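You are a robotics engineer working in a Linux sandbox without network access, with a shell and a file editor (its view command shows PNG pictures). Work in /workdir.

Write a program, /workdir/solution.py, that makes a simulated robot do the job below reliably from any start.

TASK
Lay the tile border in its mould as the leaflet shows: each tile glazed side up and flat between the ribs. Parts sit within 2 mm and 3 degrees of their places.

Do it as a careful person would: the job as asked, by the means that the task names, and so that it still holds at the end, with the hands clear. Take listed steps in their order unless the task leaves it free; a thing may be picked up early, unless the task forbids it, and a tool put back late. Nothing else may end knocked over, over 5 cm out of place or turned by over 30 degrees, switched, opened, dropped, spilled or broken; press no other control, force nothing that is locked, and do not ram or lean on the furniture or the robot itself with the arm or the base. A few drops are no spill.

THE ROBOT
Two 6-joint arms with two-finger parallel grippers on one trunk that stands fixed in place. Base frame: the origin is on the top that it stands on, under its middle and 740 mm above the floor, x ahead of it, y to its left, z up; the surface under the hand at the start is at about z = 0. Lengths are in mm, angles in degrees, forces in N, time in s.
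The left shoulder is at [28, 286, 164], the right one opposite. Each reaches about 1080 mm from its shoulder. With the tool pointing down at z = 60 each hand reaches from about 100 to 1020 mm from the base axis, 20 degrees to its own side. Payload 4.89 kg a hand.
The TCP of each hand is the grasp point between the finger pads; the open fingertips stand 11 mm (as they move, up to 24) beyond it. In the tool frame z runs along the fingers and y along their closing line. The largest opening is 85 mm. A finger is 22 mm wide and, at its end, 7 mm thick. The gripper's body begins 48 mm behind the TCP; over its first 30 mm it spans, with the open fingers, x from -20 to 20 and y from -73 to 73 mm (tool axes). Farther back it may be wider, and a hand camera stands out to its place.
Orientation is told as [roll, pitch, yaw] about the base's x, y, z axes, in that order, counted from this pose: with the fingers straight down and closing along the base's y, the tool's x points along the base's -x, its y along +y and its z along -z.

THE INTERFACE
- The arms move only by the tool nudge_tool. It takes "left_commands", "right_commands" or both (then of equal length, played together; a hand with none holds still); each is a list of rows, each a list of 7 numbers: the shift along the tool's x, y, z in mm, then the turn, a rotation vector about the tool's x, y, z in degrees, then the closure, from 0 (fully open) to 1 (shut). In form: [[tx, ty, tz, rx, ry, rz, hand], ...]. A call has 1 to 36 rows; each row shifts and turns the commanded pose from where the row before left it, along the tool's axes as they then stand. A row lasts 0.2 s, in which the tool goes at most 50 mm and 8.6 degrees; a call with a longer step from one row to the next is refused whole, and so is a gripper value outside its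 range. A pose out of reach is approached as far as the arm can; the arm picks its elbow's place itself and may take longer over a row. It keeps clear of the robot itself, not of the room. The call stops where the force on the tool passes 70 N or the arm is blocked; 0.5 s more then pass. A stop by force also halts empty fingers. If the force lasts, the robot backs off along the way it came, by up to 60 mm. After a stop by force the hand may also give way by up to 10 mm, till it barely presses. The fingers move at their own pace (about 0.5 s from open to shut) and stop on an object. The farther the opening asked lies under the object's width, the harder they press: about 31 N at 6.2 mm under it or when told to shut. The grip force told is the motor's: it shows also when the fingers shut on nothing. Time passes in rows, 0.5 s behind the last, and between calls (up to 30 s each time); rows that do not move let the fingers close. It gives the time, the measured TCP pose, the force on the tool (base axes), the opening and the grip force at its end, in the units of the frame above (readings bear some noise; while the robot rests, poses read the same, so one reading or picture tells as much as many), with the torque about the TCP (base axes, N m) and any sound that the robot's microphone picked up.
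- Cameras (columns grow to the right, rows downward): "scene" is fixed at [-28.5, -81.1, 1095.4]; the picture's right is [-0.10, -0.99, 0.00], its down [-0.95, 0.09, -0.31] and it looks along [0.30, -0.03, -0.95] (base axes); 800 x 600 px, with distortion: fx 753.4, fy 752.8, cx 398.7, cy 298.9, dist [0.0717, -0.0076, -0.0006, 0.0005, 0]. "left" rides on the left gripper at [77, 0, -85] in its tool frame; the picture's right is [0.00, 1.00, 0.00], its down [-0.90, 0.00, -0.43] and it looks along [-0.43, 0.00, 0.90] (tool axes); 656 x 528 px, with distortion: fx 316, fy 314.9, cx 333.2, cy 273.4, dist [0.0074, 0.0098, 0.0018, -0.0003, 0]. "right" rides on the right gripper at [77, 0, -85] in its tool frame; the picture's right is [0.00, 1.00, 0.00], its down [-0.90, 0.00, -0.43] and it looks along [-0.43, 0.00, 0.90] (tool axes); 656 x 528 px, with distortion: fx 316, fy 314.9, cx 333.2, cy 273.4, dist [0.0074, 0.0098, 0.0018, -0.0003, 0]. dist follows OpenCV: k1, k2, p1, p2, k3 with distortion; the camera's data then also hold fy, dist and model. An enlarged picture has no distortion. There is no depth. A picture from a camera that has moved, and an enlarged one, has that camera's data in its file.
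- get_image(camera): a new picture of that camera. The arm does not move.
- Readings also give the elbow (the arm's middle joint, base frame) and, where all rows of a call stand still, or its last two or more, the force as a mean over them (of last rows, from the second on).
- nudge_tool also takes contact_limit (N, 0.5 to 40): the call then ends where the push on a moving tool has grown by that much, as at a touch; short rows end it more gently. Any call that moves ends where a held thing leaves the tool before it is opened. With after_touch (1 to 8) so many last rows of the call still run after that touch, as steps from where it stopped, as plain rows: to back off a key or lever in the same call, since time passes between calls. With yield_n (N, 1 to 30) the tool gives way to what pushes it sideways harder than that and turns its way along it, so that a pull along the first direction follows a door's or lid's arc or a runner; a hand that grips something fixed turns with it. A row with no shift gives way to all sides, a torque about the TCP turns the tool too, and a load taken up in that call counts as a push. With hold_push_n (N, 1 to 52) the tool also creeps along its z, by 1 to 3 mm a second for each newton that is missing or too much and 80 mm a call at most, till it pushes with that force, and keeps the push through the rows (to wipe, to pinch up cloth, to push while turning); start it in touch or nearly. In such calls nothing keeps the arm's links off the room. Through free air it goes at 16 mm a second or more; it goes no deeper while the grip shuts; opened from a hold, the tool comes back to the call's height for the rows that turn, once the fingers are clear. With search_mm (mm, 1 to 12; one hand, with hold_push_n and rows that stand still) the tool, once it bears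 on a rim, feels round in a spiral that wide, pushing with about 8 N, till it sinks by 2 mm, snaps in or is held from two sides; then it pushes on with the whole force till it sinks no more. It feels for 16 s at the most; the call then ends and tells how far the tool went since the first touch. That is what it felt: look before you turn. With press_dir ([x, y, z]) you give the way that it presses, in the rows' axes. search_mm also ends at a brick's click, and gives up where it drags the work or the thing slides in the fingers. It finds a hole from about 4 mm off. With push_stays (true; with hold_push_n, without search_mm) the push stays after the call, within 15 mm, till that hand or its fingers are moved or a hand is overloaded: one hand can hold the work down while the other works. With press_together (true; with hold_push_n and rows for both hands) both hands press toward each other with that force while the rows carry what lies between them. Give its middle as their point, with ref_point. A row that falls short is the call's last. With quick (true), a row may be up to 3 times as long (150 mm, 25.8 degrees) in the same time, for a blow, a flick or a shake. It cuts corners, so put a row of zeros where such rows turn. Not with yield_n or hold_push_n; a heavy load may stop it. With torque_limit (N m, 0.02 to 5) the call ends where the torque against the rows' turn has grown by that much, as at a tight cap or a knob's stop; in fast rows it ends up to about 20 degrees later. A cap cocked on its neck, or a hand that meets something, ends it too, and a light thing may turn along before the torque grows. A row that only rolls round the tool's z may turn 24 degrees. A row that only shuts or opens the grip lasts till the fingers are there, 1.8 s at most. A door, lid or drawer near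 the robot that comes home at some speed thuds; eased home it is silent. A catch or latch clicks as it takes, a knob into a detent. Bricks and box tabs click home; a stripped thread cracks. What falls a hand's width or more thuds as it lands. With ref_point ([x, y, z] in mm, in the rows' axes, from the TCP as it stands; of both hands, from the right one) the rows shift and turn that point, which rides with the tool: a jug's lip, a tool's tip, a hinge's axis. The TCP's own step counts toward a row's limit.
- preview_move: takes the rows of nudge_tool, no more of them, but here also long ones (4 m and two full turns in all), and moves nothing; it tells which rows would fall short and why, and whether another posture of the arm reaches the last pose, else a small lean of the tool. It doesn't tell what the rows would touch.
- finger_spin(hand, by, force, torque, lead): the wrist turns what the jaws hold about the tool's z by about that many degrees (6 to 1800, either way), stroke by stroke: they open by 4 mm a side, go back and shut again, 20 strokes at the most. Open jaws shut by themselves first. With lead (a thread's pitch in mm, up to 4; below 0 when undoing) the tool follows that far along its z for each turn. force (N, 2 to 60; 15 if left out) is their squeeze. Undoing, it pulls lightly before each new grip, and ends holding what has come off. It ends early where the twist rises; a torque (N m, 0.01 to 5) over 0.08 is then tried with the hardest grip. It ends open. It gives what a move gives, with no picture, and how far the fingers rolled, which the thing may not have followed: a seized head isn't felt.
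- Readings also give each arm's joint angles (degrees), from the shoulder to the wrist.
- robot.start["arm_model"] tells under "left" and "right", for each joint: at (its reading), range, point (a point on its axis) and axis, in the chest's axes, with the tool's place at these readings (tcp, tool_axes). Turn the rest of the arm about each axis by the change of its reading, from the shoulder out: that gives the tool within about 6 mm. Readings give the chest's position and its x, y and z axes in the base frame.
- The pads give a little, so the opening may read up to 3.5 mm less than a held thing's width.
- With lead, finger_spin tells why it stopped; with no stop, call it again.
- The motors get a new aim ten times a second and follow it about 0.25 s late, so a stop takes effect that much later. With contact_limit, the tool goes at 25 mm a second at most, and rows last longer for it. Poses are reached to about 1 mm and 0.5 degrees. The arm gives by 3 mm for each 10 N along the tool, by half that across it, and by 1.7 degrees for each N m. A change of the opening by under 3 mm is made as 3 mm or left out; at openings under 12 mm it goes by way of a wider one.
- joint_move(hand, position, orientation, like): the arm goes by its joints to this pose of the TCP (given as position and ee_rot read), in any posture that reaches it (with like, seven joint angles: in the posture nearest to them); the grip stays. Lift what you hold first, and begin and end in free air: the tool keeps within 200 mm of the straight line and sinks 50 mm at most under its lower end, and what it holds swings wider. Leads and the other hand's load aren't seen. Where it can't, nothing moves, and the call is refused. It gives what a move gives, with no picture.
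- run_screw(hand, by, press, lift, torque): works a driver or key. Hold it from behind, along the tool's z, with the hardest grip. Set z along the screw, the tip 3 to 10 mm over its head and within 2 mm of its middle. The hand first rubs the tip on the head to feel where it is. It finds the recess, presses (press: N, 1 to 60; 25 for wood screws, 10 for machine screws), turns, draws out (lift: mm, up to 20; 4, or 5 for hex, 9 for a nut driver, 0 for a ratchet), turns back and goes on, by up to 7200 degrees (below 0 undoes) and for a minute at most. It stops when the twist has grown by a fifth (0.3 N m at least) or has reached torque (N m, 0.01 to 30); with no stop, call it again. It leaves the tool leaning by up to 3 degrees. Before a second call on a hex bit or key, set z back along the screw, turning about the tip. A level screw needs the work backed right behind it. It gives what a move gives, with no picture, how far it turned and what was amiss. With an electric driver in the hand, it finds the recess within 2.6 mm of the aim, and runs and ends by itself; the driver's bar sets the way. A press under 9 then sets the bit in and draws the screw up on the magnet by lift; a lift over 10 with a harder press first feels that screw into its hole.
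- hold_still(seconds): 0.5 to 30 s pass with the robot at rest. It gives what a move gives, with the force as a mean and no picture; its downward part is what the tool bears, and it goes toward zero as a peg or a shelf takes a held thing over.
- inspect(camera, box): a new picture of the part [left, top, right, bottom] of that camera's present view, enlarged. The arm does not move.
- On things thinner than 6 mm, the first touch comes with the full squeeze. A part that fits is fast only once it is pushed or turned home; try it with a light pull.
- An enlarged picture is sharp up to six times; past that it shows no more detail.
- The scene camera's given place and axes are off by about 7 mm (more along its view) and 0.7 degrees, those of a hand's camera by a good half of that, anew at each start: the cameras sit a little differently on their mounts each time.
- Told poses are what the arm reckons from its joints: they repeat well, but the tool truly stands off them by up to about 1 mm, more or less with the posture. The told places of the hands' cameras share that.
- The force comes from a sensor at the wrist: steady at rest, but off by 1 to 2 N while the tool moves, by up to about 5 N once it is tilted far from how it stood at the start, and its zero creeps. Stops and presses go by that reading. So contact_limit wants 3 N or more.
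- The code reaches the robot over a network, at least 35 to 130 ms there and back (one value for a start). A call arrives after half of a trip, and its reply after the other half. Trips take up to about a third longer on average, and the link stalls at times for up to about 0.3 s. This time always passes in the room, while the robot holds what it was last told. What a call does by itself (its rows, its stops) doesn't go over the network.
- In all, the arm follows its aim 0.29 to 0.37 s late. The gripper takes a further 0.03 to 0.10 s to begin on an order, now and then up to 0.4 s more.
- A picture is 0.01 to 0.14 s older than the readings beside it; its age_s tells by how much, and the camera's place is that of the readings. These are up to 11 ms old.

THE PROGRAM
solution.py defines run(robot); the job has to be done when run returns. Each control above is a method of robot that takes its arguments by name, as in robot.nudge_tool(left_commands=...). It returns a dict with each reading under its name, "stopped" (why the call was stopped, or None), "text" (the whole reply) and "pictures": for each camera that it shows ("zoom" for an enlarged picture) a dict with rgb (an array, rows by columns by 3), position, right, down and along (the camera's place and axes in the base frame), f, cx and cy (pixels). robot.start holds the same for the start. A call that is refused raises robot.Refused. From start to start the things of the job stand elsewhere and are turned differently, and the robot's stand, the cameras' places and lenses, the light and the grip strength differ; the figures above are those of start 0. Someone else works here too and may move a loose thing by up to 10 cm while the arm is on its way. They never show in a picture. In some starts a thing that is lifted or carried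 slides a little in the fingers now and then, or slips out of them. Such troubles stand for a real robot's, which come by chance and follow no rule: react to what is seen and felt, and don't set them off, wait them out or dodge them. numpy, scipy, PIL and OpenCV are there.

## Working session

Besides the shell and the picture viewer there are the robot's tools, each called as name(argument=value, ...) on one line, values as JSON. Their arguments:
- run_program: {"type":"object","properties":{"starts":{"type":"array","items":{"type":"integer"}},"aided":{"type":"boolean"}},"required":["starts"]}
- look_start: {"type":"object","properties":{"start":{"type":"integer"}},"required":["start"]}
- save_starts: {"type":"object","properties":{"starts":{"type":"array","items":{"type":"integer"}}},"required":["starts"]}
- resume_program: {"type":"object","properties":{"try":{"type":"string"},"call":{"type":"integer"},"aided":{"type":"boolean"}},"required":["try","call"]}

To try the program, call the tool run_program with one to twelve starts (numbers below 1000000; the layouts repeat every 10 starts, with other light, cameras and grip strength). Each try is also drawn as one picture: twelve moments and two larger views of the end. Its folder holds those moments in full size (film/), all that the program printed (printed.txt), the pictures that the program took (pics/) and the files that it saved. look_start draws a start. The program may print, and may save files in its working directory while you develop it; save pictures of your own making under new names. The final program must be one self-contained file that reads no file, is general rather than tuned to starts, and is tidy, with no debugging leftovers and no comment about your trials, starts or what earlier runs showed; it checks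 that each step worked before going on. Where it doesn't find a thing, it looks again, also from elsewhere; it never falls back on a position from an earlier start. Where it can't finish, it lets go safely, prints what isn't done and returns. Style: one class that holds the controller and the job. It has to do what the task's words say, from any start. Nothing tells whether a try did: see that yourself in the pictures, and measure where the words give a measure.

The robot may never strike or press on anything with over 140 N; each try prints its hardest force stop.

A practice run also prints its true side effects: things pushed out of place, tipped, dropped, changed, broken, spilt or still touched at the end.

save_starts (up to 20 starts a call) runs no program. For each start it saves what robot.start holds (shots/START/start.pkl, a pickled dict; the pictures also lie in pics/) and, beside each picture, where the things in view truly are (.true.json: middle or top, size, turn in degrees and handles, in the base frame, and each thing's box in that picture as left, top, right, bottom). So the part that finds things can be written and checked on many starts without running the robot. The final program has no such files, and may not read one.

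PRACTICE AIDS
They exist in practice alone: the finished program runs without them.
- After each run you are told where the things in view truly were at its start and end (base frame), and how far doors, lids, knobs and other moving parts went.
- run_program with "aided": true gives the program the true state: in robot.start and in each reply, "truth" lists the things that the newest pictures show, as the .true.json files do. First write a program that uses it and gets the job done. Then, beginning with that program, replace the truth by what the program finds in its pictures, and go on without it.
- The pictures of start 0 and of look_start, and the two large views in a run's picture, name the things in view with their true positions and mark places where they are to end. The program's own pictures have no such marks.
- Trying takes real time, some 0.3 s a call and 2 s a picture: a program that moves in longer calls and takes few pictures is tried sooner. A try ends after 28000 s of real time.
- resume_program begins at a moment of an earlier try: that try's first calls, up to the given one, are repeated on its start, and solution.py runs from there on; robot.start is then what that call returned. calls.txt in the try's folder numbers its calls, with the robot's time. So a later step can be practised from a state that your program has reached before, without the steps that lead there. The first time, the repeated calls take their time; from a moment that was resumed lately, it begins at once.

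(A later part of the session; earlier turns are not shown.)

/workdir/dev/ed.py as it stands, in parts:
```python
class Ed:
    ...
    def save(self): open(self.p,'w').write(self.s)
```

run_program(starts=[6200,7311,8422,9533,10644,21755,32866,43977,54088,65199,276543,987659])

```text
start 6200: the program ran to its end; ended at 611 s after 486 calls; force stops 0; side effects: none; picture: runs/022_start6200/film.png
truly, at the start (base frame, mm): mosaic mould middle [243.0, 14.0, 16.0], turned -91.0 degrees; square yellow tile middle [348.0, 288.0, 15.0], turned -91.0 degrees; narrow red tile middle [256.0, -221.0, 15.0], turned -91.0 degrees; square green tile middle [262.0, 209.0, 15.0], turned -91.0 degrees; narrow brown tile middle [342.0, -167.0, 15.0], turned -91.0 degrees; narrow red tile middle [170.0, -275.0, 15.0], turned -91.0 degrees; narrow green tile middle [172.0, -165.0, 15.0], turned -91.0 degrees; square black tile middle [192.0, 297.0, 15.0], turned 167.0 degrees; narrow green tile middle [168.0, 219.0, 15.0], turned -41.0 degrees; square brown tile middle [347.0, 208.0, 15.0], turned -91.0 degrees; narrow red tile middle [340.0, -277.0, 15.0], turned -91.0 degrees; narrow black tile middle [171.0, -220.0, 15.0], turned -91.0 degrees; narrow green tile middle [245.0, -154.0, 15.0], turned 75.0 degrees; square yellow tile middle [263.0, 289.0, 15.0], turned -91.0 degrees; narrow red tile middle [341.0, -222.0, 15.0], turned -91.0 degrees; narrow yellow tile middle [255.0, -276.0, 15.0], turned -91.0 degrees
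truly, at the end (base frame, mm): mosaic mould middle [243.0, 15.0, 16.0], turned -91.0 degrees; square yellow tile middle [277.0, 118.0, 25.0], turned -91.0 degrees; narrow red tile middle [224.0, 54.0, 25.0], turned -91.0 degrees; square green tile middle [276.0, 41.0, 25.0], turned -91.0 degrees; narrow brown tile middle [275.0, 2.0, 25.0], turned -91.0 degrees; narrow red tile middle [222.0, -76.0, 25.0], turned -91.0 degrees; narrow green tile middle [225.0, 132.0, 25.0], turned -91.0 degrees; square black tile middle [273.0, -90.0, 25.0], turned 179.0 degrees; narrow green tile middle [223.0, 2.0, 25.0], turned 89.0 degrees; square brown tile middle [224.0, 93.0, 25.0], turned -91.0 degrees; narrow red tile middle [275.0, -24.0, 25.0], turned -91.0 degrees; narrow black tile middle [223.0, 28.0, 25.0], turned -91.0 degrees; narrow green tile middle [274.0, -51.0, 25.0], turned 89.0 degrees; square yellow tile middle [223.0, -38.0, 25.0], turned -91.0 degrees; narrow red tile middle [276.0, 80.0, 25.0], turned -91.0 degrees; narrow yellow tile middle [222.0, -102.0, 25.0], turned -91.0 degrees

start 7311: the program ran to its end; ended at 672 s after 560 calls; force stops 0; side effects: none; picture: runs/022_start7311/film.png
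truly, at the start (base frame, mm): mosaic mould middle [244.0, 13.0, 16.0], turned -92.0 degrees; square yellow tile middle [353.0, 285.0, 15.0], turned -92.0 degrees; narrow red tile middle [252.0, -222.0, 15.0], turned -92.0 degrees; square green tile middle [266.0, 207.0, 15.0], turned -92.0 degrees; narrow brown tile middle [351.0, -164.0, 15.0], turned 179.0 degrees; narrow red tile middle [165.0, -275.0, 15.0], turned -92.0 degrees; narrow green tile middle [169.0, -165.0, 15.0], turned -92.0 degrees; square black tile middle [184.0, 290.0, 15.0], turned -92.0 degrees; narrow green tile middle [181.0, 210.0, 15.0], turned -92.0 degrees; square brown tile middle [351.0, 205.0, 15.0], turned -92.0 degrees; narrow red tile middle [335.0, -280.0, 15.0], turned -92.0 degrees; narrow black tile middle [167.0, -220.0, 15.0], turned -92.0 degrees; narrow green tile middle [254.0, -167.0, 15.0], turned -92.0 degrees; square yellow tile middle [268.0, 287.0, 15.0], turned -92.0 degrees; narrow red tile middle [337.0, -225.0, 15.0], turned -92.0 degrees; narrow yellow tile middle [250.0, -277.0, 15.0], turned -92.0 degrees
truly, at the end (base frame, mm): mosaic mould middle [244.0, 13.0, 16.0], turned -92.0 degrees; square yellow tile middle [280.0, 116.0, 25.0], turned -92.0 degrees; narrow red tile middle [225.0, 53.0, 25.0], turned -92.0 degrees; square green tile middle [277.0, 39.0, 25.0], turned -92.0 degrees; narrow brown tile middle [276.0, 0.0, 25.0], turned -92.0 degrees; narrow red tile middle [221.0, -77.0, 25.0], turned -92.0 degrees; narrow green tile middle [228.0, 131.0, 25.0], turned -92.0 degrees; square black tile middle [272.0, -91.0, 25.0], turned -92.0 degrees; narrow green tile middle [224.0, 1.0, 25.0], turned -92.0 degrees; square brown tile middle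 [226.0, 92.0, 25.0], turned -92.0 degrees; narrow red tile middle [275.0, -27.0, 25.0], turned -92.0 degrees; narrow black tile middle [224.0, 26.0, 25.0], turned -92.0 degrees; narrow green tile middle [274.0, -52.0, 25.0], turned -92.0 degrees; square yellow tile middle [222.0, -38.0, 25.0], turned -92.0 degrees; narrow red tile middle [278.0, 77.0, 25.0], turned -92.0 degrees; narrow yellow tile middle [220.0, -103.0, 25.0], turned -92.0 degrees

start 8422: the program ran to its end; ended at 618 s after 478 calls; force stops 0; side effects: none; picture: runs/022_start8422/film.png
truly, at the start (base frame, mm): mosaic mould middle [255.0, 26.0, 16.0], turned -89.0 degrees; square yellow tile middle [358.0, 318.0, 15.0], turned -154.0 degrees; narrow red tile middle [277.0, -209.0, 15.0], turned -89.0 degrees; square green tile middle [266.0, 221.0, 15.0], turned -89.0 degrees; narrow brown tile middle [375.0, -140.0, 15.0], turned 21.0 degrees; narrow red tile middle [194.0, -266.0, 15.0], turned -89.0 degrees; narrow green tile middle [191.0, -156.0, 15.0], turned -89.0 degrees; square brown tile middle [347.0, 236.0, 15.0], turned 103.0 degrees; narrow red tile middle [364.0, -261.0, 15.0], turned -89.0 degrees; narrow black tile middle [192.0, -211.0, 15.0], turned -89.0 degrees; narrow green tile middle [276.0, -154.0, 15.0], turned -89.0 degrees; square yellow tile middle [264.0, 301.0, 15.0], turned -89.0 degrees; narrow red tile middle [362.0, -206.0, 15.0], turned -89.0 degrees; narrow yellow tile middle [279.0, -264.0, 15.0], turned -89.0 degrees; leaflet middle [551.0, -401.0, 133.0], turned -87.0 degrees; white work board middle [271.0, 26.0, 5.0], turned -89.0 degrees
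truly, at the end (base frame, mm): mosaic mould middle [256.0, 26.0, 16.0], turned -89.0 degrees; square yellow tile middle [285.0, 131.0, 25.0], turned -89.0 degrees; narrow red tile middle [235.0, 64.0, 25.0], turned -88.0 degrees; square green tile middle [287.0, 53.0, 25.0], turned -89.0 degrees; narrow brown tile middle [288.0, 14.0, 25.0], turned 91.0 degrees; narrow red tile middle [238.0, -66.0, 25.0], turned -89.0 degrees; narrow green tile middle [232.0, 142.0, 25.0], turned -89.0 degrees; square black tile middle [290.0, -77.0, 25.0], turned -89.0 degrees; narrow green tile middle [236.0, 13.0, 25.0], turned -89.0 degrees; square brown tile middle [233.0, 104.0, 25.0], turned 91.0 degrees; narrow red tile middle [289.0, -13.0, 25.0], turned -88.0 degrees; narrow black tile middle [235.0, 38.0, 25.0], turned -89.0 degrees; narrow green tile middle [289.0, -38.0, 25.0], turned -89.0 degrees; square yellow tile middle [237.0, -26.0, 25.0], turned -88.0 degrees; narrow red tile middle [286.0, 92.0, 25.0], turned -89.0 degrees; narrow yellow tile middle [238.0, -92.0, 25.0], turned -89.0 degrees

start 9533: the program ran to its end; ended at 613 s after 502 calls; force stops 0; side effects: none; picture: runs/022_start9533/film.png
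truly, at the start (base frame, mm): mosaic mould middle [246.0, 20.0, 16.0], turned -92.0 degrees; square yellow tile middle [344.0, 295.0, 15.0], turned -141.0 degrees; narrow red tile middle [252.0, -216.0, 15.0], turned -92.0 degrees; square green tile middle [270.0, 214.0, 15.0], turned -92.0 degrees; narrow brown tile middle [339.0, -164.0, 15.0], turned -92.0 degrees; narrow red tile middle [165.0, -267.0, 15.0], turned -92.0 degrees; narrow green tile middle [169.0, -157.0, 15.0], turned -92.0 degrees; square brown tile middle [355.0, 210.0, 15.0], turned -92.0 degrees; narrow red tile middle [335.0, -274.0, 15.0], turned -92.0 degrees; narrow black tile middle [167.0, -212.0, 15.0], turned -92.0 degrees; narrow green tile middle [254.0, -161.0, 15.0], turned -92.0 degrees; square yellow tile middle [273.0, 294.0, 15.0], turned -92.0 degrees; narrow red tile middle [323.0, -205.0, 15.0], turned 74.0 degrees; narrow yellow tile middle [250.0, -271.0, 15.0], turned -92.0 degrees; leaflet middle [535.0, -436.0, 133.0], turned -94.0 degrees
truly, at the end (base frame, mm): mosaic mould middle [246.0, 20.0, 16.0], turned -92.0 degrees; square yellow tile middle [282.0, 122.0, 25.0], turned -92.0 degrees; narrow red tile middle [228.0, 59.0, 25.0], turned -93.0 degrees; square green tile middle [279.0, 45.0, 25.0], turned -92.0 degrees; narrow brown tile middle [277.0, 6.0, 25.0], turned -92.0 degrees; narrow red tile middle [222.0, -70.0, 25.0], turned -92.0 degrees; narrow green tile middle [231.0, 137.0, 25.0], turned -92.0 degrees; square black tile middle [273.0, -85.0, 25.0], turned -93.0 degrees; narrow green tile middle [226.0, 7.0, 25.0], turned -92.0 degrees; square brown tile middle [229.0, 98.0, 25.0], turned -93.0 degrees; narrow red tile middle [276.0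, -20.0, 25.0], turned -92.0 degrees; narrow black tile middle [227.0, 33.0, 25.0], turned -91.0 degrees; narrow green tile middle [275.0, -46.0, 25.0], turned -92.0 degrees; square yellow tile middle [224.0, -32.0, 25.0], turned -92.0 degrees; narrow red tile middle [281.0, 84.0, 25.0], turned 88.0 degrees; narrow yellow tile middle [221.0, -96.0, 25.0], turned -92.0 degrees

start 10644: the program ran to its end; ended at 604 s after 494 calls; force stops 0; side effects: none; picture: runs/022_start10644/film.png
truly, at the start (base frame, mm): mosaic mould middle [239.0, 14.0, 16.0], turned -91.0 degrees; square yellow tile middle [346.0, 287.0, 15.0], turned -91.0 degrees; narrow red tile middle [251.0, -221.0, 15.0], turned -91.0 degrees; square green tile middle [255.0, 201.0, 15.0], turned -40.0 degrees; narrow brown tile middle [337.0, -168.0, 15.0], turned -91.0 degrees; narrow red tile middle [165.0, -274.0, 15.0], turned -91.0 degrees; narrow green tile middle [167.0, -164.0, 15.0], turned -91.0 degrees; square black tile middle [176.0, 290.0, 15.0], turned -91.0 degrees; narrow green tile middle [174.0, 210.0, 15.0], turned -91.0 degrees; square brown tile middle [344.0, 207.0, 15.0], turned -91.0 degrees; narrow red tile middle [335.0, -278.0, 15.0], turned -91.0 degrees; narrow black tile middle [166.0, -219.0, 15.0], turned -91.0 degrees; narrow green tile middle [252.0, -166.0, 15.0], turned -91.0 degrees; square yellow tile middle [261.0, 289.0, 15.0], turned -91.0 degrees; narrow red tile middle [346.0, -223.0, 15.0], turned -132.0 degrees; narrow yellow tile middle [250.0, -276.0, 15.0], turned -91.0 degrees
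truly, at the end (base frame, mm): mosaic mould middle [240.0, 14.0, 16.0], turned -91.0 degrees; square yellow tile middle [273.0, 117.0, 25.0], turned -91.0 degrees; narrow red tile middle [220.0, 53.0, 25.0], turned -92.0 degrees; square green tile middle [272.0, 40.0, 25.0], turned -1.0 degrees; narrow brown tile middle [272.0, 1.0, 25.0], turned -91.0 degrees; narrow red tile middle [218.0, -77.0, 25.0], turned -91.0 degrees; narrow green tile middle [222.0, 131.0, 25.0], turned -91.0 degrees; square black tile middle [269.0, -90.0, 25.0], turned -91.0 degrees; narrow green tile middle [219.0, 2.0, 25.0], turned -91.0 degrees; square brown tile middle [221.0, 93.0, 25.0], turned -91.0 degrees; narrow red tile middle [271.0, -25.0, 25.0], turned -91.0 degrees; narrow black tile middle [220.0, 28.0, 25.0], turned -91.0 degrees; narrow green tile middle [270.0, -51.0, 25.0], turned -92.0 degrees; square yellow tile middle [218.0, -38.0, 25.0], turned -91.0 degrees; narrow red tile middle [273.0, 79.0, 25.0], turned -91.0 degrees; narrow yellow tile middle [217.0, -102.0, 25.0], turned -91.0 degrees

start 21755: the program ran to its end; ended at 570 s after 465 calls; force stops 0; side effects: none; picture: runs/022_start21755/film.png
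truly, at the start (base frame, mm): mosaic mould middle [256.0, 125.0, 16.0], turned -93.0 degrees; square yellow tile middle [362.0, 386.0, 15.0], turned 41.0 degrees; narrow red tile middle [258.0, -110.0, 15.0], turned -93.0 degrees; square green tile middle [283.0, 319.0, 15.0], turned -93.0 degrees; narrow brown tile middle [346.0, -60.0, 15.0], turned -93.0 degrees; narrow red tile middle [170.0, -160.0, 15.0], turned -93.0 degrees; narrow green tile middle [176.0, -50.0, 15.0], turned -93.0 degrees; square brown tile middle [368.0, 314.0, 15.0], turned -93.0 degrees; narrow red tile middle [340.0, -170.0, 15.0], turned -93.0 degrees; narrow black tile middle [173.0, -105.0, 15.0], turned -93.0 degrees; narrow green tile middle [261.0, -55.0, 15.0], turned -93.0 degrees; square yellow tile middle [288.0, 399.0, 15.0], turned -93.0 degrees; narrow red tile middle [343.0, -115.0, 15.0], turned -93.0 degrees; narrow yellow tile middle [255.0, -165.0, 15.0], turned -93.0 degrees; leaflet middle [544.0, -257.0, 133.0], turned -91.0 degrees; orange t-shirt middle [286.0, 573.0, 31.0], its own corners (two of the hem, then the upper outer ends) [[254.0, 562.0, 9.0], [280.0, 555.0, 1.0], [344.0, 487.0, 1.0], [259.0, 673.0, 2.0]], the middle of its top edge [330.0, 590.0, 2.0], 22% lying open
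truly, at the end (base frame, mm): mosaic mould middle [256.0, 126.0, 16.0], turned -93.0 degrees; square yellow tile middle [294.0, 228.0, 25.0], turned 87.0 degrees; narrow red tile middle [239.0, 166.0, 25.0], turned -93.0 degrees; square green tile middle [289.0, 150.0, 25.0], turned -93.0 degrees; narrow brown tile middle [288.0, 111.0, 25.0], turned -94.0 degrees; narrow red tile middle [231.0, 36.0, 25.0], turned -93.0 degrees; narrow green tile middle [243.0, 244.0, 25.0], turned -93.0 degrees; square black tile middle [282.0, 20.0, 25.0], turned -3.0 degrees; narrow green tile middle [235.0, 113.0, 25.0], turned -93.0 degrees; square brown tile middle [240.0, 205.0, 25.0], turned -94.0 degrees; narrow red tile middle [286.0, 85.0, 25.0], turned -93.0 degrees; narrow black tile middle [237.0, 140.0, 25.0], turned -94.0 degrees; narrow green tile middle [284.0, 59.0, 25.0], turned -93.0 degrees; square yellow tile middle [233.0, 75.0, 25.0], turned -4.0 degrees; narrow red tile middle [292.0, 189.0, 25.0], turned -93.0 degrees; narrow yellow tile middle [229.0, 10.0, 25.0], turned -93.0 degrees

start 32866: the program ran to its end; ended at 615 s after 497 calls; force stops 0; side effects: none; picture: runs/022_start32866/film.png
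truly, at the start (base frame, mm): mosaic mould middle [253.0, 20.0, 16.0], turned -90.0 degrees; square yellow tile middle [354.0, 295.0, 15.0], turned -90.0 degrees; narrow red tile middle [268.0, -215.0, 15.0], turned -90.0 degrees; square green tile middle [253.0, 213.0, 15.0], turned -84.0 degrees; narrow brown tile middle [353.0, -160.0, 15.0], turned -90.0 degrees; narrow red tile middle [183.0, -269.0, 15.0], turned -90.0 degrees; narrow green tile middle [183.0, -159.0, 15.0], turned -90.0 degrees; square black tile middle [197.0, 300.0, 15.0], turned 153.0 degrees; narrow green tile middle [184.0, 216.0, 15.0], turned -90.0 degrees; square brown tile middle [354.0, 215.0, 15.0], turned -90.0 degrees; narrow red tile middle [353.0, -270.0, 15.0], turned -90.0 degrees; narrow black tile middle [183.0, -214.0, 15.0], turned -90.0 degrees; narrow green tile middle [268.0, -160.0, 15.0], turned -90.0 degrees; square yellow tile middle [269.0, 295.0, 15.0], turned -90.0 degrees; narrow red tile middle [353.0, -215.0, 15.0], turned -90.0 degrees; narrow yellow tile middle [268.0, -270.0, 15.0], turned -90.0 degrees
truly, at the end (base frame, mm): mosaic mould middle [253.0, 21.0, 16.0], turned -90.0 degrees; square yellow tile middle [285.0, 125.0, 25.0], turned -90.0 degrees; narrow red tile middle [233.0, 59.0, 25.0], turned -90.0 degrees; square green tile middle [285.0, 47.0, 25.0], turned -90.0 degrees; narrow brown tile middle [285.0, 8.0, 25.0], turned -90.0 degrees; narrow red tile middle [233.0, -70.0, 25.0], turned -90.0 degrees; narrow green tile middle [233.0, 138.0, 25.0], turned -91.0 degrees; square black tile middle [285.0, -83.0, 25.0], turned 180.0 degrees; narrow green tile middle [233.0, 8.0, 25.0], turned -90.0 degrees; square brown tile middle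 [233.0, 99.0, 25.0], turned -90.0 degrees; narrow red tile middle [285.0, -19.0, 25.0], turned -90.0 degrees; narrow black tile middle [233.0, 34.0, 25.0], turned -91.0 degrees; narrow green tile middle [285.0, -44.0, 25.0], turned -90.0 degrees; square yellow tile middle [233.0, -31.0, 25.0], turned -90.0 degrees; narrow red tile middle [286.0, 86.0, 25.0], turned -90.0 degrees; narrow yellow tile middle [233.0, -96.0, 25.0], turned -90.0 degrees

start 43977: the program ran to its end; ended at 615 s after 496 calls; force stops 0; side effects: none; picture: runs/022_start43977/film.png
truly, at the start (base frame, mm): mosaic mould middle [246.0, 22.0, 16.0], turned -93.0 degrees; square yellow tile middle [362.0, 291.0, 15.0], turned -93.0 degrees; narrow red tile middle [263.0, -230.0, 15.0], turned -86.0 degrees; square green tile middle [273.0, 216.0, 15.0], turned -93.0 degrees; narrow brown tile middle [337.0, -163.0, 15.0], turned -93.0 degrees; narrow red tile middle [161.0, -264.0, 15.0], turned -93.0 degrees; narrow green tile middle [167.0, -154.0, 15.0], turned -93.0 degrees; square black tile middle [204.0, 276.0, 15.0], turned 21.0 degrees; narrow green tile middle [188.0, 220.0, 15.0], turned -93.0 degrees; square brown tile middle [376.0, 225.0, 15.0], turned 176.0 degrees; narrow red tile middle [330.0, -273.0, 15.0], turned -93.0 degrees; narrow black tile middle [164.0, -209.0, 15.0], turned -93.0 degrees; narrow green tile middle [252.0, -159.0, 15.0], turned -93.0 degrees; square yellow tile middle [277.0, 296.0, 15.0], turned -93.0 degrees; narrow red tile middle [334.0, -218.0, 15.0], turned -93.0 degrees; narrow yellow tile middle [246.0, -269.0, 15.0], turned -93.0 degrees
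truly, at the end (base frame, mm): mosaic mould middle [246.0, 22.0, 16.0], turned -93.0 degrees; square yellow tile middle [284.0, 124.0, 25.0], turned -93.0 degrees; narrow red tile middle [228.0, 62.0, 25.0], turned -93.0 degrees; square green tile middle [280.0, 46.0, 25.0], turned -93.0 degrees; narrow brown tile middle [277.0, 8.0, 25.0], turned -93.0 degrees; narrow red tile middle [221.0, -68.0, 25.0], turned -93.0 degrees; narrow green tile middle [233.0, 140.0, 25.0], turned -93.0 degrees; square black tile middle [272.0, -83.0, 25.0], turned -3.0 degrees; narrow green tile middle [225.0, 10.0, 25.0], turned -92.0 degrees; square brown tile middle [230.0, 101.0, 25.0], turned 177.0 degrees; narrow red tile middle [275.0, -18.0, 25.0], turned -93.0 degrees; narrow black tile middle [227.0, 36.0, 25.0], turned -92.0 degrees; narrow green tile middle [274.0, -44.0, 25.0], turned -93.0 degrees; square yellow tile middle [224.0, -29.0, 25.0], turned -93.0 degrees; narrow red tile middle [282.0, 85.0, 25.0], turned -93.0 degrees; narrow yellow tile middle [219.0, -94.0, 25.0], turned -93.0 degrees

start 54088: the program ran to its end; ended at 622 s after 510 calls; force stops 0; side effects: none; picture: runs/022_start54088/film.png
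truly, at the start (base frame, mm): mosaic mould middle [247.0, 19.0, 16.0], turned -93.0 degrees; square yellow tile middle [361.0, 288.0, 15.0], turned -93.0 degrees; narrow red tile middle [252.0, -217.0, 15.0], turned -93.0 degrees; square green tile middle [272.0, 213.0, 15.0], turned -93.0 degrees; narrow brown tile middle [339.0, -166.0, 15.0], turned -93.0 degrees; narrow red tile middle [164.0, -268.0, 15.0], turned -93.0 degrees; narrow green tile middle [169.0, -158.0, 15.0], turned -93.0 degrees; square brown tile middle [357.0, 208.0, 15.0], turned -93.0 degrees; narrow red tile middle [334.0, -276.0, 15.0], turned -93.0 degrees; narrow black tile middle [167.0, -213.0, 15.0], turned -93.0 degrees; narrow green tile middle [254.0, -162.0, 15.0], turned -93.0 degrees; square yellow tile middle [276.0, 293.0, 15.0], turned -93.0 degrees; narrow red tile middle [336.0, -221.0, 15.0], turned -93.0 degrees; narrow yellow tile middle [249.0, -272.0, 15.0], turned -93.0 degrees; leaflet middle [536.0, -383.0, 133.0], turned -89.0 degrees
truly, at the end (base frame, mm): mosaic mould middle [247.0, 19.0, 16.0], turned -93.0 degrees; narrow red tile middle [229.0, 59.0, 25.0], turned -92.0 degrees; square green tile middle [280.0, 43.0, 25.0], turned -93.0 degrees; narrow brown tile middle [278.0, 4.0, 25.0], turned -93.0 degrees; narrow red tile middle [223.0, -71.0, 25.0], turned -93.0 degrees; square black tile middle [274.0, -86.0, 25.0], turned 87.0 degrees; narrow green tile middle [226.0, 7.0, 25.0], turned -92.0 degrees; square brown tile middle [231.0, 98.0, 25.0], turned -93.0 degrees; narrow red tile middle [277.0, -22.0, 25.0], turned -93.0 degrees; narrow black tile middle [228.0, 33.0, 25.0], turned -92.0 degrees; narrow green tile middle [276.0, -47.0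, 25.0], turned -93.0 degrees; square yellow tile middle [224.0, -32.0, 25.0], turned -93.0 degrees; narrow red tile middle [282.0, 82.0, 25.0], turned -93.0 degrees; narrow yellow tile middle [221.0, -97.0, 25.0], turned -92.0 degrees; leaflet middle [536.0, -383.0, 133.0], turned -89.0 degrees; orange t-shirt middle [286.0, 473.0, 31.0], its own corners (two of the hem, then the upper outer ends) [[254.0, 462.0, 9.0], [280.0, 455.0, 1.0], [344.0, 387.0, 1.0], [259.0, 573.0, 2.0]], the middle of its top edge [330.0, 490.0, 2.0], 22% lying open

start 65199: the program ran to its end; ended at 575 s after 464 calls; force stops 0; side effects: none; picture: runs/022_start65199/film.png
truly, at the start (base frame, mm): mosaic mould middle [251.0, -21.0, 16.0], turned -88.0 degrees; square yellow tile middle [341.0, 258.0, 15.0], turned -88.0 degrees; narrow red tile middle [276.0, -255.0, 15.0], turned -88.0 degrees; square green tile middle [259.0, 175.0, 15.0], turned -88.0 degrees; narrow brown tile middle [359.0, -197.0, 15.0], turned -88.0 degrees; narrow red tile middle [193.0, -313.0, 15.0], turned -88.0 degrees; narrow green tile middle [189.0, -203.0, 15.0], turned -88.0 degrees; square black tile middle [171.0, 251.0, 15.0], turned -88.0 degrees; square brown tile middle [358.0, 183.0, 15.0], turned -125.0 degrees; narrow red tile middle [363.0, -307.0, 15.0], turned -88.0 degrees; narrow black tile middle [191.0, -258.0, 15.0], turned -88.0 degrees; narrow green tile middle [274.0, -200.0, 15.0], turned -88.0 degrees; square yellow tile middle [256.0, 255.0, 15.0], turned -88.0 degrees; narrow red tile middle [361.0, -252.0, 15.0], turned -88.0 degrees; narrow yellow tile middle [278.0, -310.0, 15.0], turned -88.0 degrees; leaflet middle [561.0, -394.0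, 133.0], turned -93.0 degrees
truly, at the end (base frame, mm): mosaic mould middle [251.0, -21.0, 16.0], turned -88.0 degrees; square yellow tile middle [279.0, 85.0, 25.0], turned -88.0 degrees; narrow red tile middle [229.0, 17.0, 25.0], turned -88.0 degrees; square green tile middle [282.0, 7.0, 25.0], turned -88.0 degrees; narrow brown tile middle [284.0, -32.0, 25.0], turned -88.0 degrees; narrow red tile middle [234.0, -112.0, 25.0], turned -88.0 degrees; narrow green tile middle [231.0, -34.0, 25.0], turned 92.0 degrees; square black tile middle [288.0, -123.0, 25.0], turned -88.0 degrees; square brown tile middle [228.0, 57.0, 25.0], turned -88.0 degrees; narrow red tile middle [285.0, -58.0, 25.0], turned -88.0 degrees; narrow black tile middle [231.0, -9.0, 25.0], turned -88.0 degrees; narrow green tile middle [285.0, -85.0, 25.0], turned -88.0 degrees; square yellow tile middle [233.0, -73.0, 25.0], turned -88.0 degrees; narrow red tile middle [281.0, 46.0, 25.0], turned -88.0 degrees; narrow yellow tile middle [235.0, -139.0, 25.0], turned -88.0 degrees; leaflet middle [561.0, -394.0, 133.0], turned -93.0 degrees

start 276543: the program ran to its end; ended at 589 s after 492 calls; force stops 0; side effects: none; picture: runs/022_start276543/film.png
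truly, at the start (base frame, mm): mosaic mould middle [246.0, 20.0, 16.0], turned -92.0 degrees; square yellow tile middle [344.0, 295.0, 15.0], turned -141.0 degrees; narrow red tile middle [252.0, -216.0, 15.0], turned -92.0 degrees; square green tile middle [270.0, 214.0, 15.0], turned -92.0 degrees; narrow brown tile middle [339.0, -164.0, 15.0], turned -92.0 degrees; narrow red tile middle [165.0, -267.0, 15.0], turned -92.0 degrees; narrow green tile middle [169.0, -157.0, 15.0], turned -92.0 degrees; square black tile middle [188.0, 297.0, 15.0], turned -92.0 degrees; narrow green tile middle [169.0, 217.0, 15.0], turned -84.0 degrees; square brown tile middle [355.0, 210.0, 15.0], turned -92.0 degrees; narrow red tile middle [335.0, -274.0, 15.0], turned -92.0 degrees; narrow black tile middle [167.0, -212.0, 15.0], turned -92.0 degrees; narrow green tile middle [254.0, -161.0, 15.0], turned -92.0 degrees; square yellow tile middle [273.0, 294.0, 15.0], turned -92.0 degrees; narrow red tile middle [323.0, -205.0, 15.0], turned 74.0 degrees; narrow yellow tile middle [250.0, -271.0, 15.0], turned -92.0 degrees
truly, at the end (base frame, mm): mosaic mould middle [246.0, 20.0, 16.0], turned -92.0 degrees; square yellow tile middle [282.0, 123.0, 25.0], turned -92.0 degrees; narrow red tile middle [228.0, 59.0, 25.0], turned -92.0 degrees; square green tile middle [279.0, 45.0, 25.0], turned -92.0 degrees; narrow brown tile middle [277.0, 6.0, 25.0], turned -92.0 degrees; narrow red tile middle [222.0, -70.0, 25.0], turned -93.0 degrees; narrow green tile middle [231.0, 137.0, 25.0], turned -92.0 degrees; square black tile middle [274.0, -85.0, 25.0], turned -92.0 degrees; narrow green tile middle [225.0, 7.0, 25.0], turned -92.0 degrees; square brown tile middle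 [229.0, 98.0, 25.0], turned -93.0 degrees; narrow red tile middle [276.0, -20.0, 25.0], turned -92.0 degrees; narrow black tile middle [227.0, 33.0, 25.0], turned -92.0 degrees; narrow green tile middle [275.0, -46.0, 25.0], turned -92.0 degrees; square yellow tile middle [224.0, -32.0, 25.0], turned -93.0 degrees; narrow red tile middle [281.0, 84.0, 25.0], turned 88.0 degrees; narrow yellow tile middle [221.0, -96.0, 25.0], turned -93.0 degrees

start 987659: the program ran to its end; ended at 606 s after 506 calls; force stops 0; side effects: none; picture: runs/022_start987659/film.png
truly, at the start (base frame, mm): mosaic mould middle [251.0, -21.0, 16.0], turned -88.0 degrees; square yellow tile middle [341.0, 258.0, 15.0], turned -88.0 degrees; narrow red tile middle [276.0, -255.0, 15.0], turned -88.0 degrees; square green tile middle [259.0, 175.0, 15.0], turned -88.0 degrees; narrow brown tile middle [359.0, -197.0, 15.0], turned -88.0 degrees; narrow green tile middle [189.0, -203.0, 15.0], turned -88.0 degrees; square black tile middle [171.0, 251.0, 15.0], turned -88.0 degrees; narrow green tile middle [163.0, 159.0, 15.0], turned 62.0 degrees; square brown tile middle [358.0, 183.0, 15.0], turned -125.0 degrees; narrow red tile middle [363.0, -307.0, 15.0], turned -88.0 degrees; narrow black tile middle [191.0, -258.0, 15.0], turned -88.0 degrees; narrow green tile middle [274.0, -200.0, 15.0], turned -88.0 degrees; square yellow tile middle [256.0, 255.0, 15.0], turned -88.0 degrees; narrow red tile middle [361.0, -252.0, 15.0], turned -88.0 degrees; narrow yellow tile middle [278.0, -310.0, 15.0], turned -88.0 degrees; leaflet middle [561.0, -394.0, 133.0], turned -93.0 degrees
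truly, at the end (base frame, mm): mosaic mould middle [251.0, -21.0, 16.0], turned -88.0 degrees; square yellow tile middle [279.0, 85.0, 25.0], turned -88.0 degrees; narrow red tile middle [229.0, 17.0, 25.0], turned -88.0 degrees; square green tile middle [282.0, 7.0, 25.0], turned -87.0 degrees; narrow brown tile middle [283.0, -32.0, 25.0], turned -88.0 degrees; narrow red tile middle [235.0, -112.0, 25.0], turned -88.0 degrees; narrow green tile middle [232.0, -35.0, 25.0], turned 92.0 degrees; square black tile middle [287.0, -123.0, 25.0], turned -88.0 degrees; narrow green tile middle [227.0, 95.0, 25.0], turned 92.0 degrees; square brown tile middle [228.0, 57.0, 25.0], turned -88.0 degrees; narrow red tile middle [281.0, 46.0, 25.0], turned -88.0 degrees; narrow black tile middle [231.0, -9.0, 25.0], turned -87.0 degrees; narrow green tile middle [285.0, -84.0, 25.0], turned -88.0 degrees; square yellow tile middle [233.0, -74.0, 25.0], turned -88.0 degrees; narrow red tile middle [284.0, -58.0, 25.0], turned 92.0 degrees; narrow yellow tile middle [236.0, -139.0, 25.0], turned -87.0 degrees
```

```bash
cd /workdir && cat > dev/m22.py <<'E'
import numpy as np, re, glob
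from PIL import Image, ImageDraw
E={
6200:([243,15,-91],"Y277,118,-91 r224,54,-91 G276,41,-91 b275,2,-91 r222,-76,-91 g225,132,-91 K273,-90,179 g223,2,89 B224,93,-91 r275,-24,-91 k223,28,-91 g274,-51,89 Y223,-38,-91 r276,80,-91 y222,-102,-91"),
7311:([244,13,-92],"Y280,116,-92 r225,53,-92 G277,39,-92 b276,0,-92 r221,-77,-92 g228,131,-92 K272,-91,-92 g224,1,-92 B226,92,-92 r275,-27,-92 k224,26,-92 g274,-52,-92 Y222,-38,-92 r278,77,-92 y220,-103,-92"),
8422:([256,26,-89],"Y285,131,-89 r235,64,-88 G287,53,-89 b288,14,91 r238,-66,-89 g232,142,-89 K290,-77,-89 g236,13,-89 B233,104,91 r289,-13,-88 k235,38,-89 g289,-38,-89 Y237,-26,-88 r286,92,-89 y238,-92,-89"),
9533:([246,20,-92],"Y282,122,-92 r228,59,-93 G279,45,-92 b277,6,-92 r222,-70,-92 g231,137,-92 K273,-85,-93 g226,7,-92 B229,98,-93 r276,-20,-92 k227,33,-91 g275,-46,-92 Y224,-32,-92 r281,84,88 y221,-96,-92"),
10644:([240,14,-91],"Y273,117,-91 r220,53,-92 G272,40,-1 b272,1,-91 r218,-77,-91 g222,131,-91 K269,-90,-91 g219,2,-91 B221,93,-91 r271,-25,-91 k220,28,-91 g270,-51,-92 Y218,-38,-91 r273,79,-91 y217,-102,-91"),
21755:([256,126,-93],"Y294,228,87 r239,166,-93 G289,150,-93 b288,111,-94 r231,36,-93 g243,244,-93 K282,20,-3 g235,113,-93 B240,205,-94 r286,85,-93 k237,140,-94 g284,59,-93 Y233,75,-4 r292,189,-93 y229,10,-93"),
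32866:([253,21,-90],"Y285,125,-90 r233,59,-90 G285,47,-90 b285,8,-90 r233,-70,-90 g233,138,-91 K285,-83,180 g233,8,-90 B233,99,-90 r285,-19,-90 k233,34,-91 g285,-44,-90 Y233,-31,-90 r286,86,-90 y233,-96,-90"),
43977:([246,22,-93],"Y284,124,-93 r228,62,-93 G280,46,-93 b277,8,-93 r221,-68,-93 g233,140,-93 K272,-83,-3 g225,10,-92 B230,101,177 r275,-18,-93 k227,36,-92 g274,-44,-93 Y224,-29,-93 r282,85,-93 y219,-94,-93"),
54088:([247,19,-93],"r229,59,-92 G280,43,-93 b278,4,-93 r223,-71,-93 K274,-86,87 g226,7,-92 B231,98,-93 r277,-22,-93 k228,33,-92 g276,-47,-93 Y224,-32,-93 r282,82,-93 y221,-97,-92"),
65199:([251,-21,-88],"Y279,85,-88 r229,17,-88 G282,7,-88 b284,-32,-88 r234,-112,-88 g231,-34,92 K288,-123,-88 B228,57,-88 r285,-58,-88 k231,-9,-88 g285,-85,-88 Y233,-73,-88 r281,46,-88 y235,-139,-88"),
276543:([246,20,-92],"Y282,123,-92 r228,59,-92 G279,45,-92 b277,6,-92 r222,-70,-93 g231,137,-92 K274,-85,-92 g225,7,-92 B229,98,-93 r276,-20,-92 k227,33,-92 g275,-46,-92 Y224,-32,-93 r281,84,88 y221,-96,-93"),
987659:([251,-21,-88],"Y279,85,-88 r229,17,-88 G282,7,-87 b283,-32,-88 r235,-112,-88 g232,-35,92 K287,-123,-88 g227,95,92 B228,57,-88 r281,46,-88 k231,-9,-87 g285,-84,-88 Y233,-74,-88 r284,-58,92 y236,-139,-87"),
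}
cells=[]
for v,row in ((26,"YrGbrgK"),(-26,"gBrkgYry")):
    u=-130
    for c in row:
        w=52 if c.isupper() else 26
        cells.append((c,u+w/2,v)); u+=w
def meas(m,t,dy=0):
    a=np.radians(m[2]+dy); R=np.array([[np.cos(a),-np.sin(a)],[np.sin(a),np.cos(a)]])
    used=set(); D=[];A=[]
    for x in t.split():
        p=np.array(eval(x[1:]),float); uv=R.T@(p[:2]-m[:2])-[0,6]
        d,k=min((np.hypot(uv[0]-c[1],uv[1]-c[2]),k) for k,c in enumerate(cells) if c[0]==x[0])
        used.add(k);D.append(d);per=90 if x[0].isupper() else 180
        A.append(abs((p[2]-m[2]+per/2)%per-per/2))
    return used,max(D),max(A)
tiles=[];ends=[]
for s,(m,t) in E.items():
    used,d,a=meas(m,t); best=min(meas(m,t,dy)[1] for dy in np.linspace(-.5,.5,11))
    print(s,len(used),'max off %.1f (%.1f within the rounding of the mould turn)'%(d,best),'turn',a,[cells[k] for k in range(15) if k not in used],'printed:',repr(open(f'runs/022_start{s}/printed.txt').read()[:80]))
    L=[l.split() for l in open(f'runs/022_start{s}/calls.txt')]
    q=''.join({'nudge_tool':'n','preview_move':'p','get_image':'G','inspect':'I'}[l[3]] for l in L)
    fs=sorted(glob.glob(f'runs/022_start{s}/pics/*.png'),key=lambda f:int(f.split('/')[-1].split('_')[0]))
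    fs=[f for f in fs if not f.split('/')[-1].startswith('000')]
    idx=[k for k,c in enumerate(q) if c in 'GI']; at=dict(zip(idx,fs)); first=q.index('I')
    im=Image.open(fs[-2]).convert('RGB').crop((60,0,620,340)); ImageDraw.Draw(im).text((4,4),str(s),fill=(255,0,0)); ends.append(im)
    for mm in re.finditer(r'(p+n+G){2,}',q[first:]):
        a=first+mm.start()
        if first+mm.end()<len(q)-3:
            print('    search at call',a+1,q[a-22:a],'|',mm.group(),'|',q[first+mm.end():first+mm.end()+18])
            prev=max(k for k in idx if k<a); g=[k for k in idx if k>a][:2]
            row=[Image.open(at[k]).convert('RGB').resize((328,264)) for k in [prev]+g]
            ImageDraw.Draw(row[0]).text((4,4),f'start {s} call {a+1}',fill=(255,255,0)); tiles.append(row)
o=Image.new('RGB',(328*6,264*((len(tiles)+1)//2)))
for k,row in enumerate(tiles):
    for j,i in enumerate(row): o.paste(i,((k%2*3+j)*328,k//2*264))
o.save('my/s22.png')
o=Image.new('RGB',(560*3,340*4))
for k,i in enumerate(ends): o.paste(i,(k%3*560,k//3*340))
o.save('my/end22.png')
E
python dev/m22.py; cmp solution.py final.py && cmp solution.py runs/022_start6200/solution.py && echo "solution.py is the tested file"
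```

```text
6200 15 max off 1.6 (1.3 within the rounding of the mould turn) turn 0.0 [] printed: ''
7311 15 max off 1.2 (1.1 within the rounding of the mould turn) turn 0.0 [] printed: ''
    search at call 134 pnnppnInnnnnGpnnnnppnI | pnGpnGpnG | ppnInnnnnpnGpnGpnG
    search at call 152 ppnIpnGpnGpnGppnInnnnn | pnGpnGpnG | ppnInnnnnGnnnnnnnn
    search at call 449 pppnInnnnnnnnppnInnnnn | pnGpnGpnG | ppnInnnnnGnnnnnnnn
8422 15 max off 2.1 (1.2 within the rounding of the mould turn) turn 1.0 [] printed: ''
9533 15 max off 1.4 (1.0 within the rounding of the mould turn) turn 1.0 [] printed: ''
10644 15 max off 1.3 (1.2 within the rounding of the mould turn) turn 1.0 [] printed: ''
21755 15 max off 1.1 (1.1 within the rounding of the mould turn) turn 1.0 [] printed: ''
32866 15 max off 1.0 (1.0 within the rounding of the mould turn) turn 1.0 [] printed: ''
    search at call 266 nnnnnnnpnnInppnInnnnnn | pnGpnGpnG | ppnInnnnnGnnnnnnnn
43977 15 max off 1.1 (1.0 within the rounding of the mould turn) turn 1.0 [] printed: ''
54088 13 max off 0.8 (0.6 within the rounding of the mould turn) turn 1.0 [('Y', -104.0, 26), ('g', -117.0, -26)] printed: ''
    search at call 399 pppnInnnnnnnnppnInnnnn | pnGpnGpnG | ppnInnnnnGnnnnnnnn
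65199 14 max off 1.6 (1.1 within the rounding of the mould turn) turn 0.0 [('g', -117.0, -26)] printed: ''
276543 15 max off 1.1 (0.9 within the rounding of the mould turn) turn 1.0 [] printed: ''
987659 15 max off 1.0 (1.0 within the rounding of the mould turn) turn 1.0 [] printed: ''
    search at call 101 nnGnnnnnnnnnInppnInnnn | pnGpnGpnG | ppnInnnnnGnnnnnnnn
solution.py is the tested file
```

View /workdir/my/end22.png

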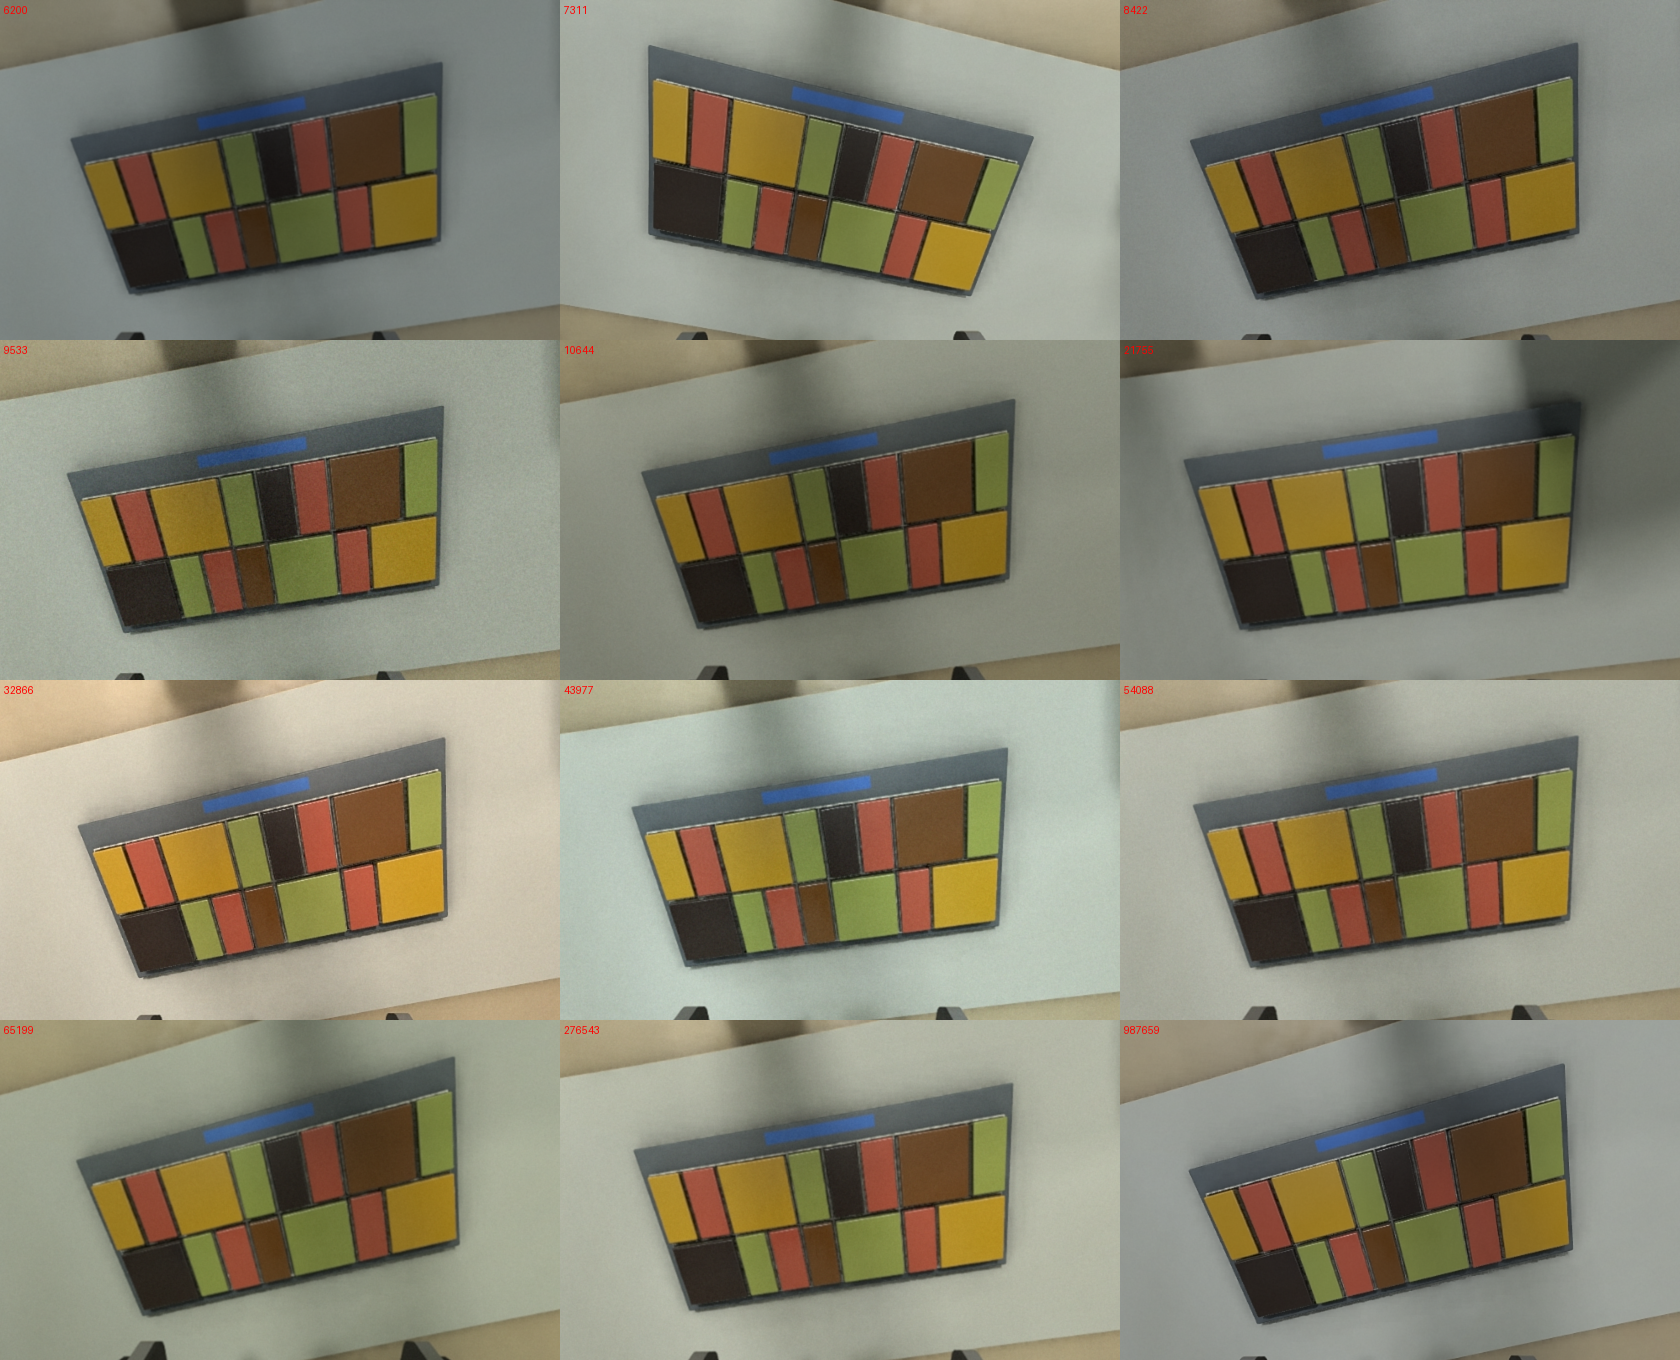

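View /workdir/my/s22.png

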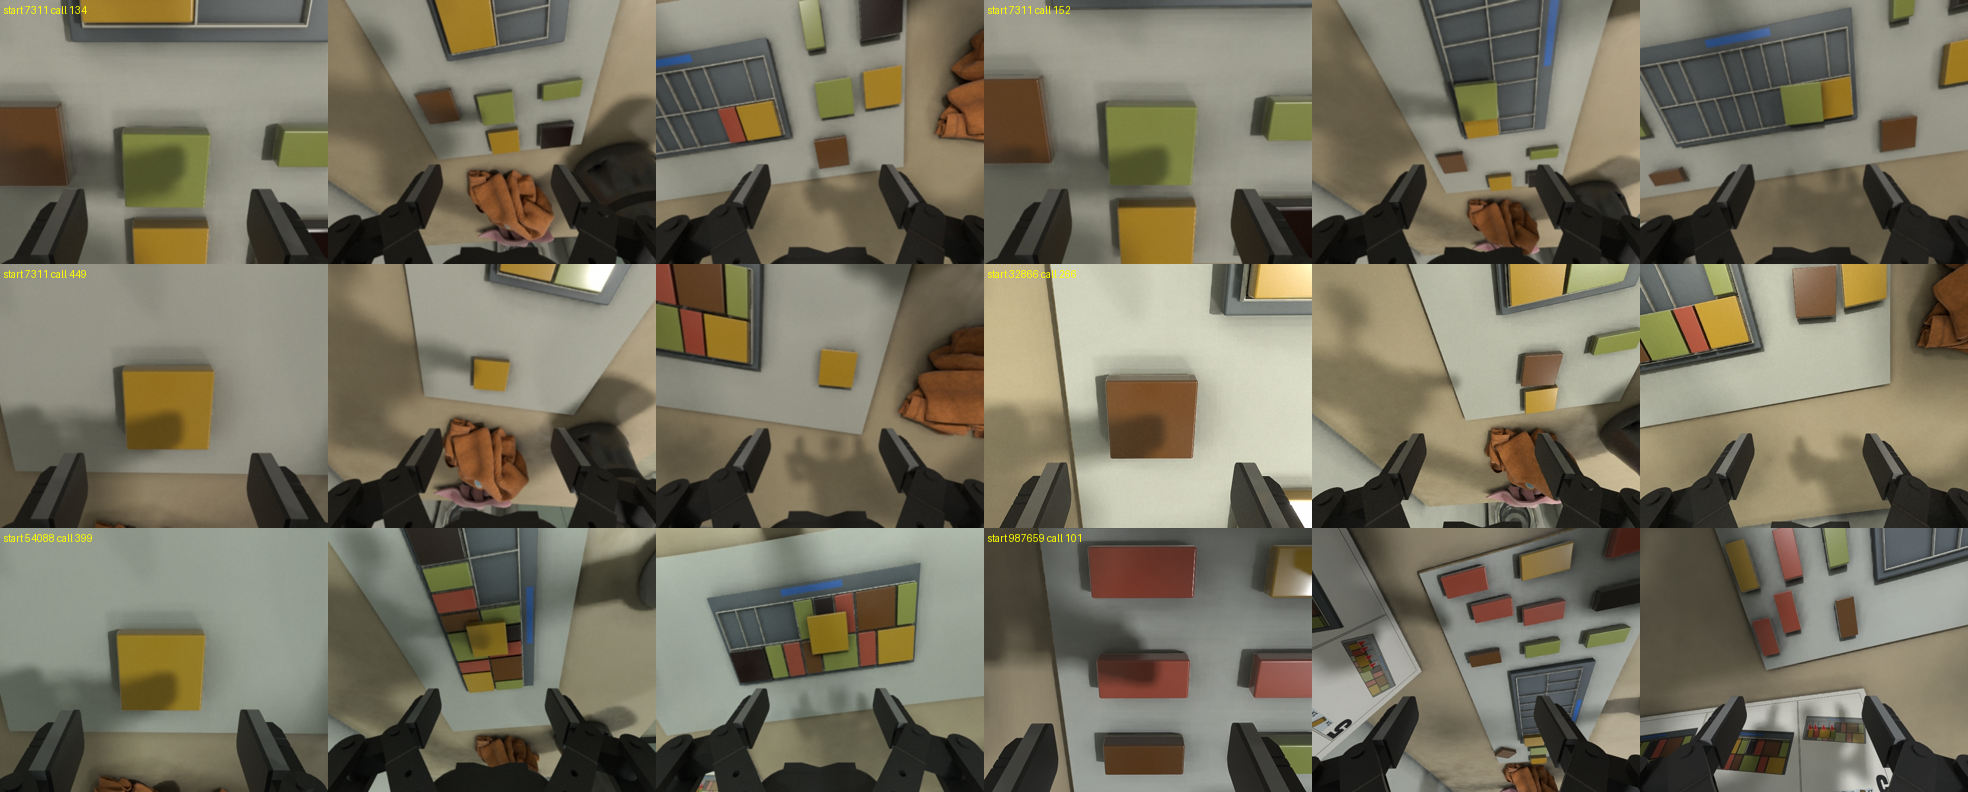

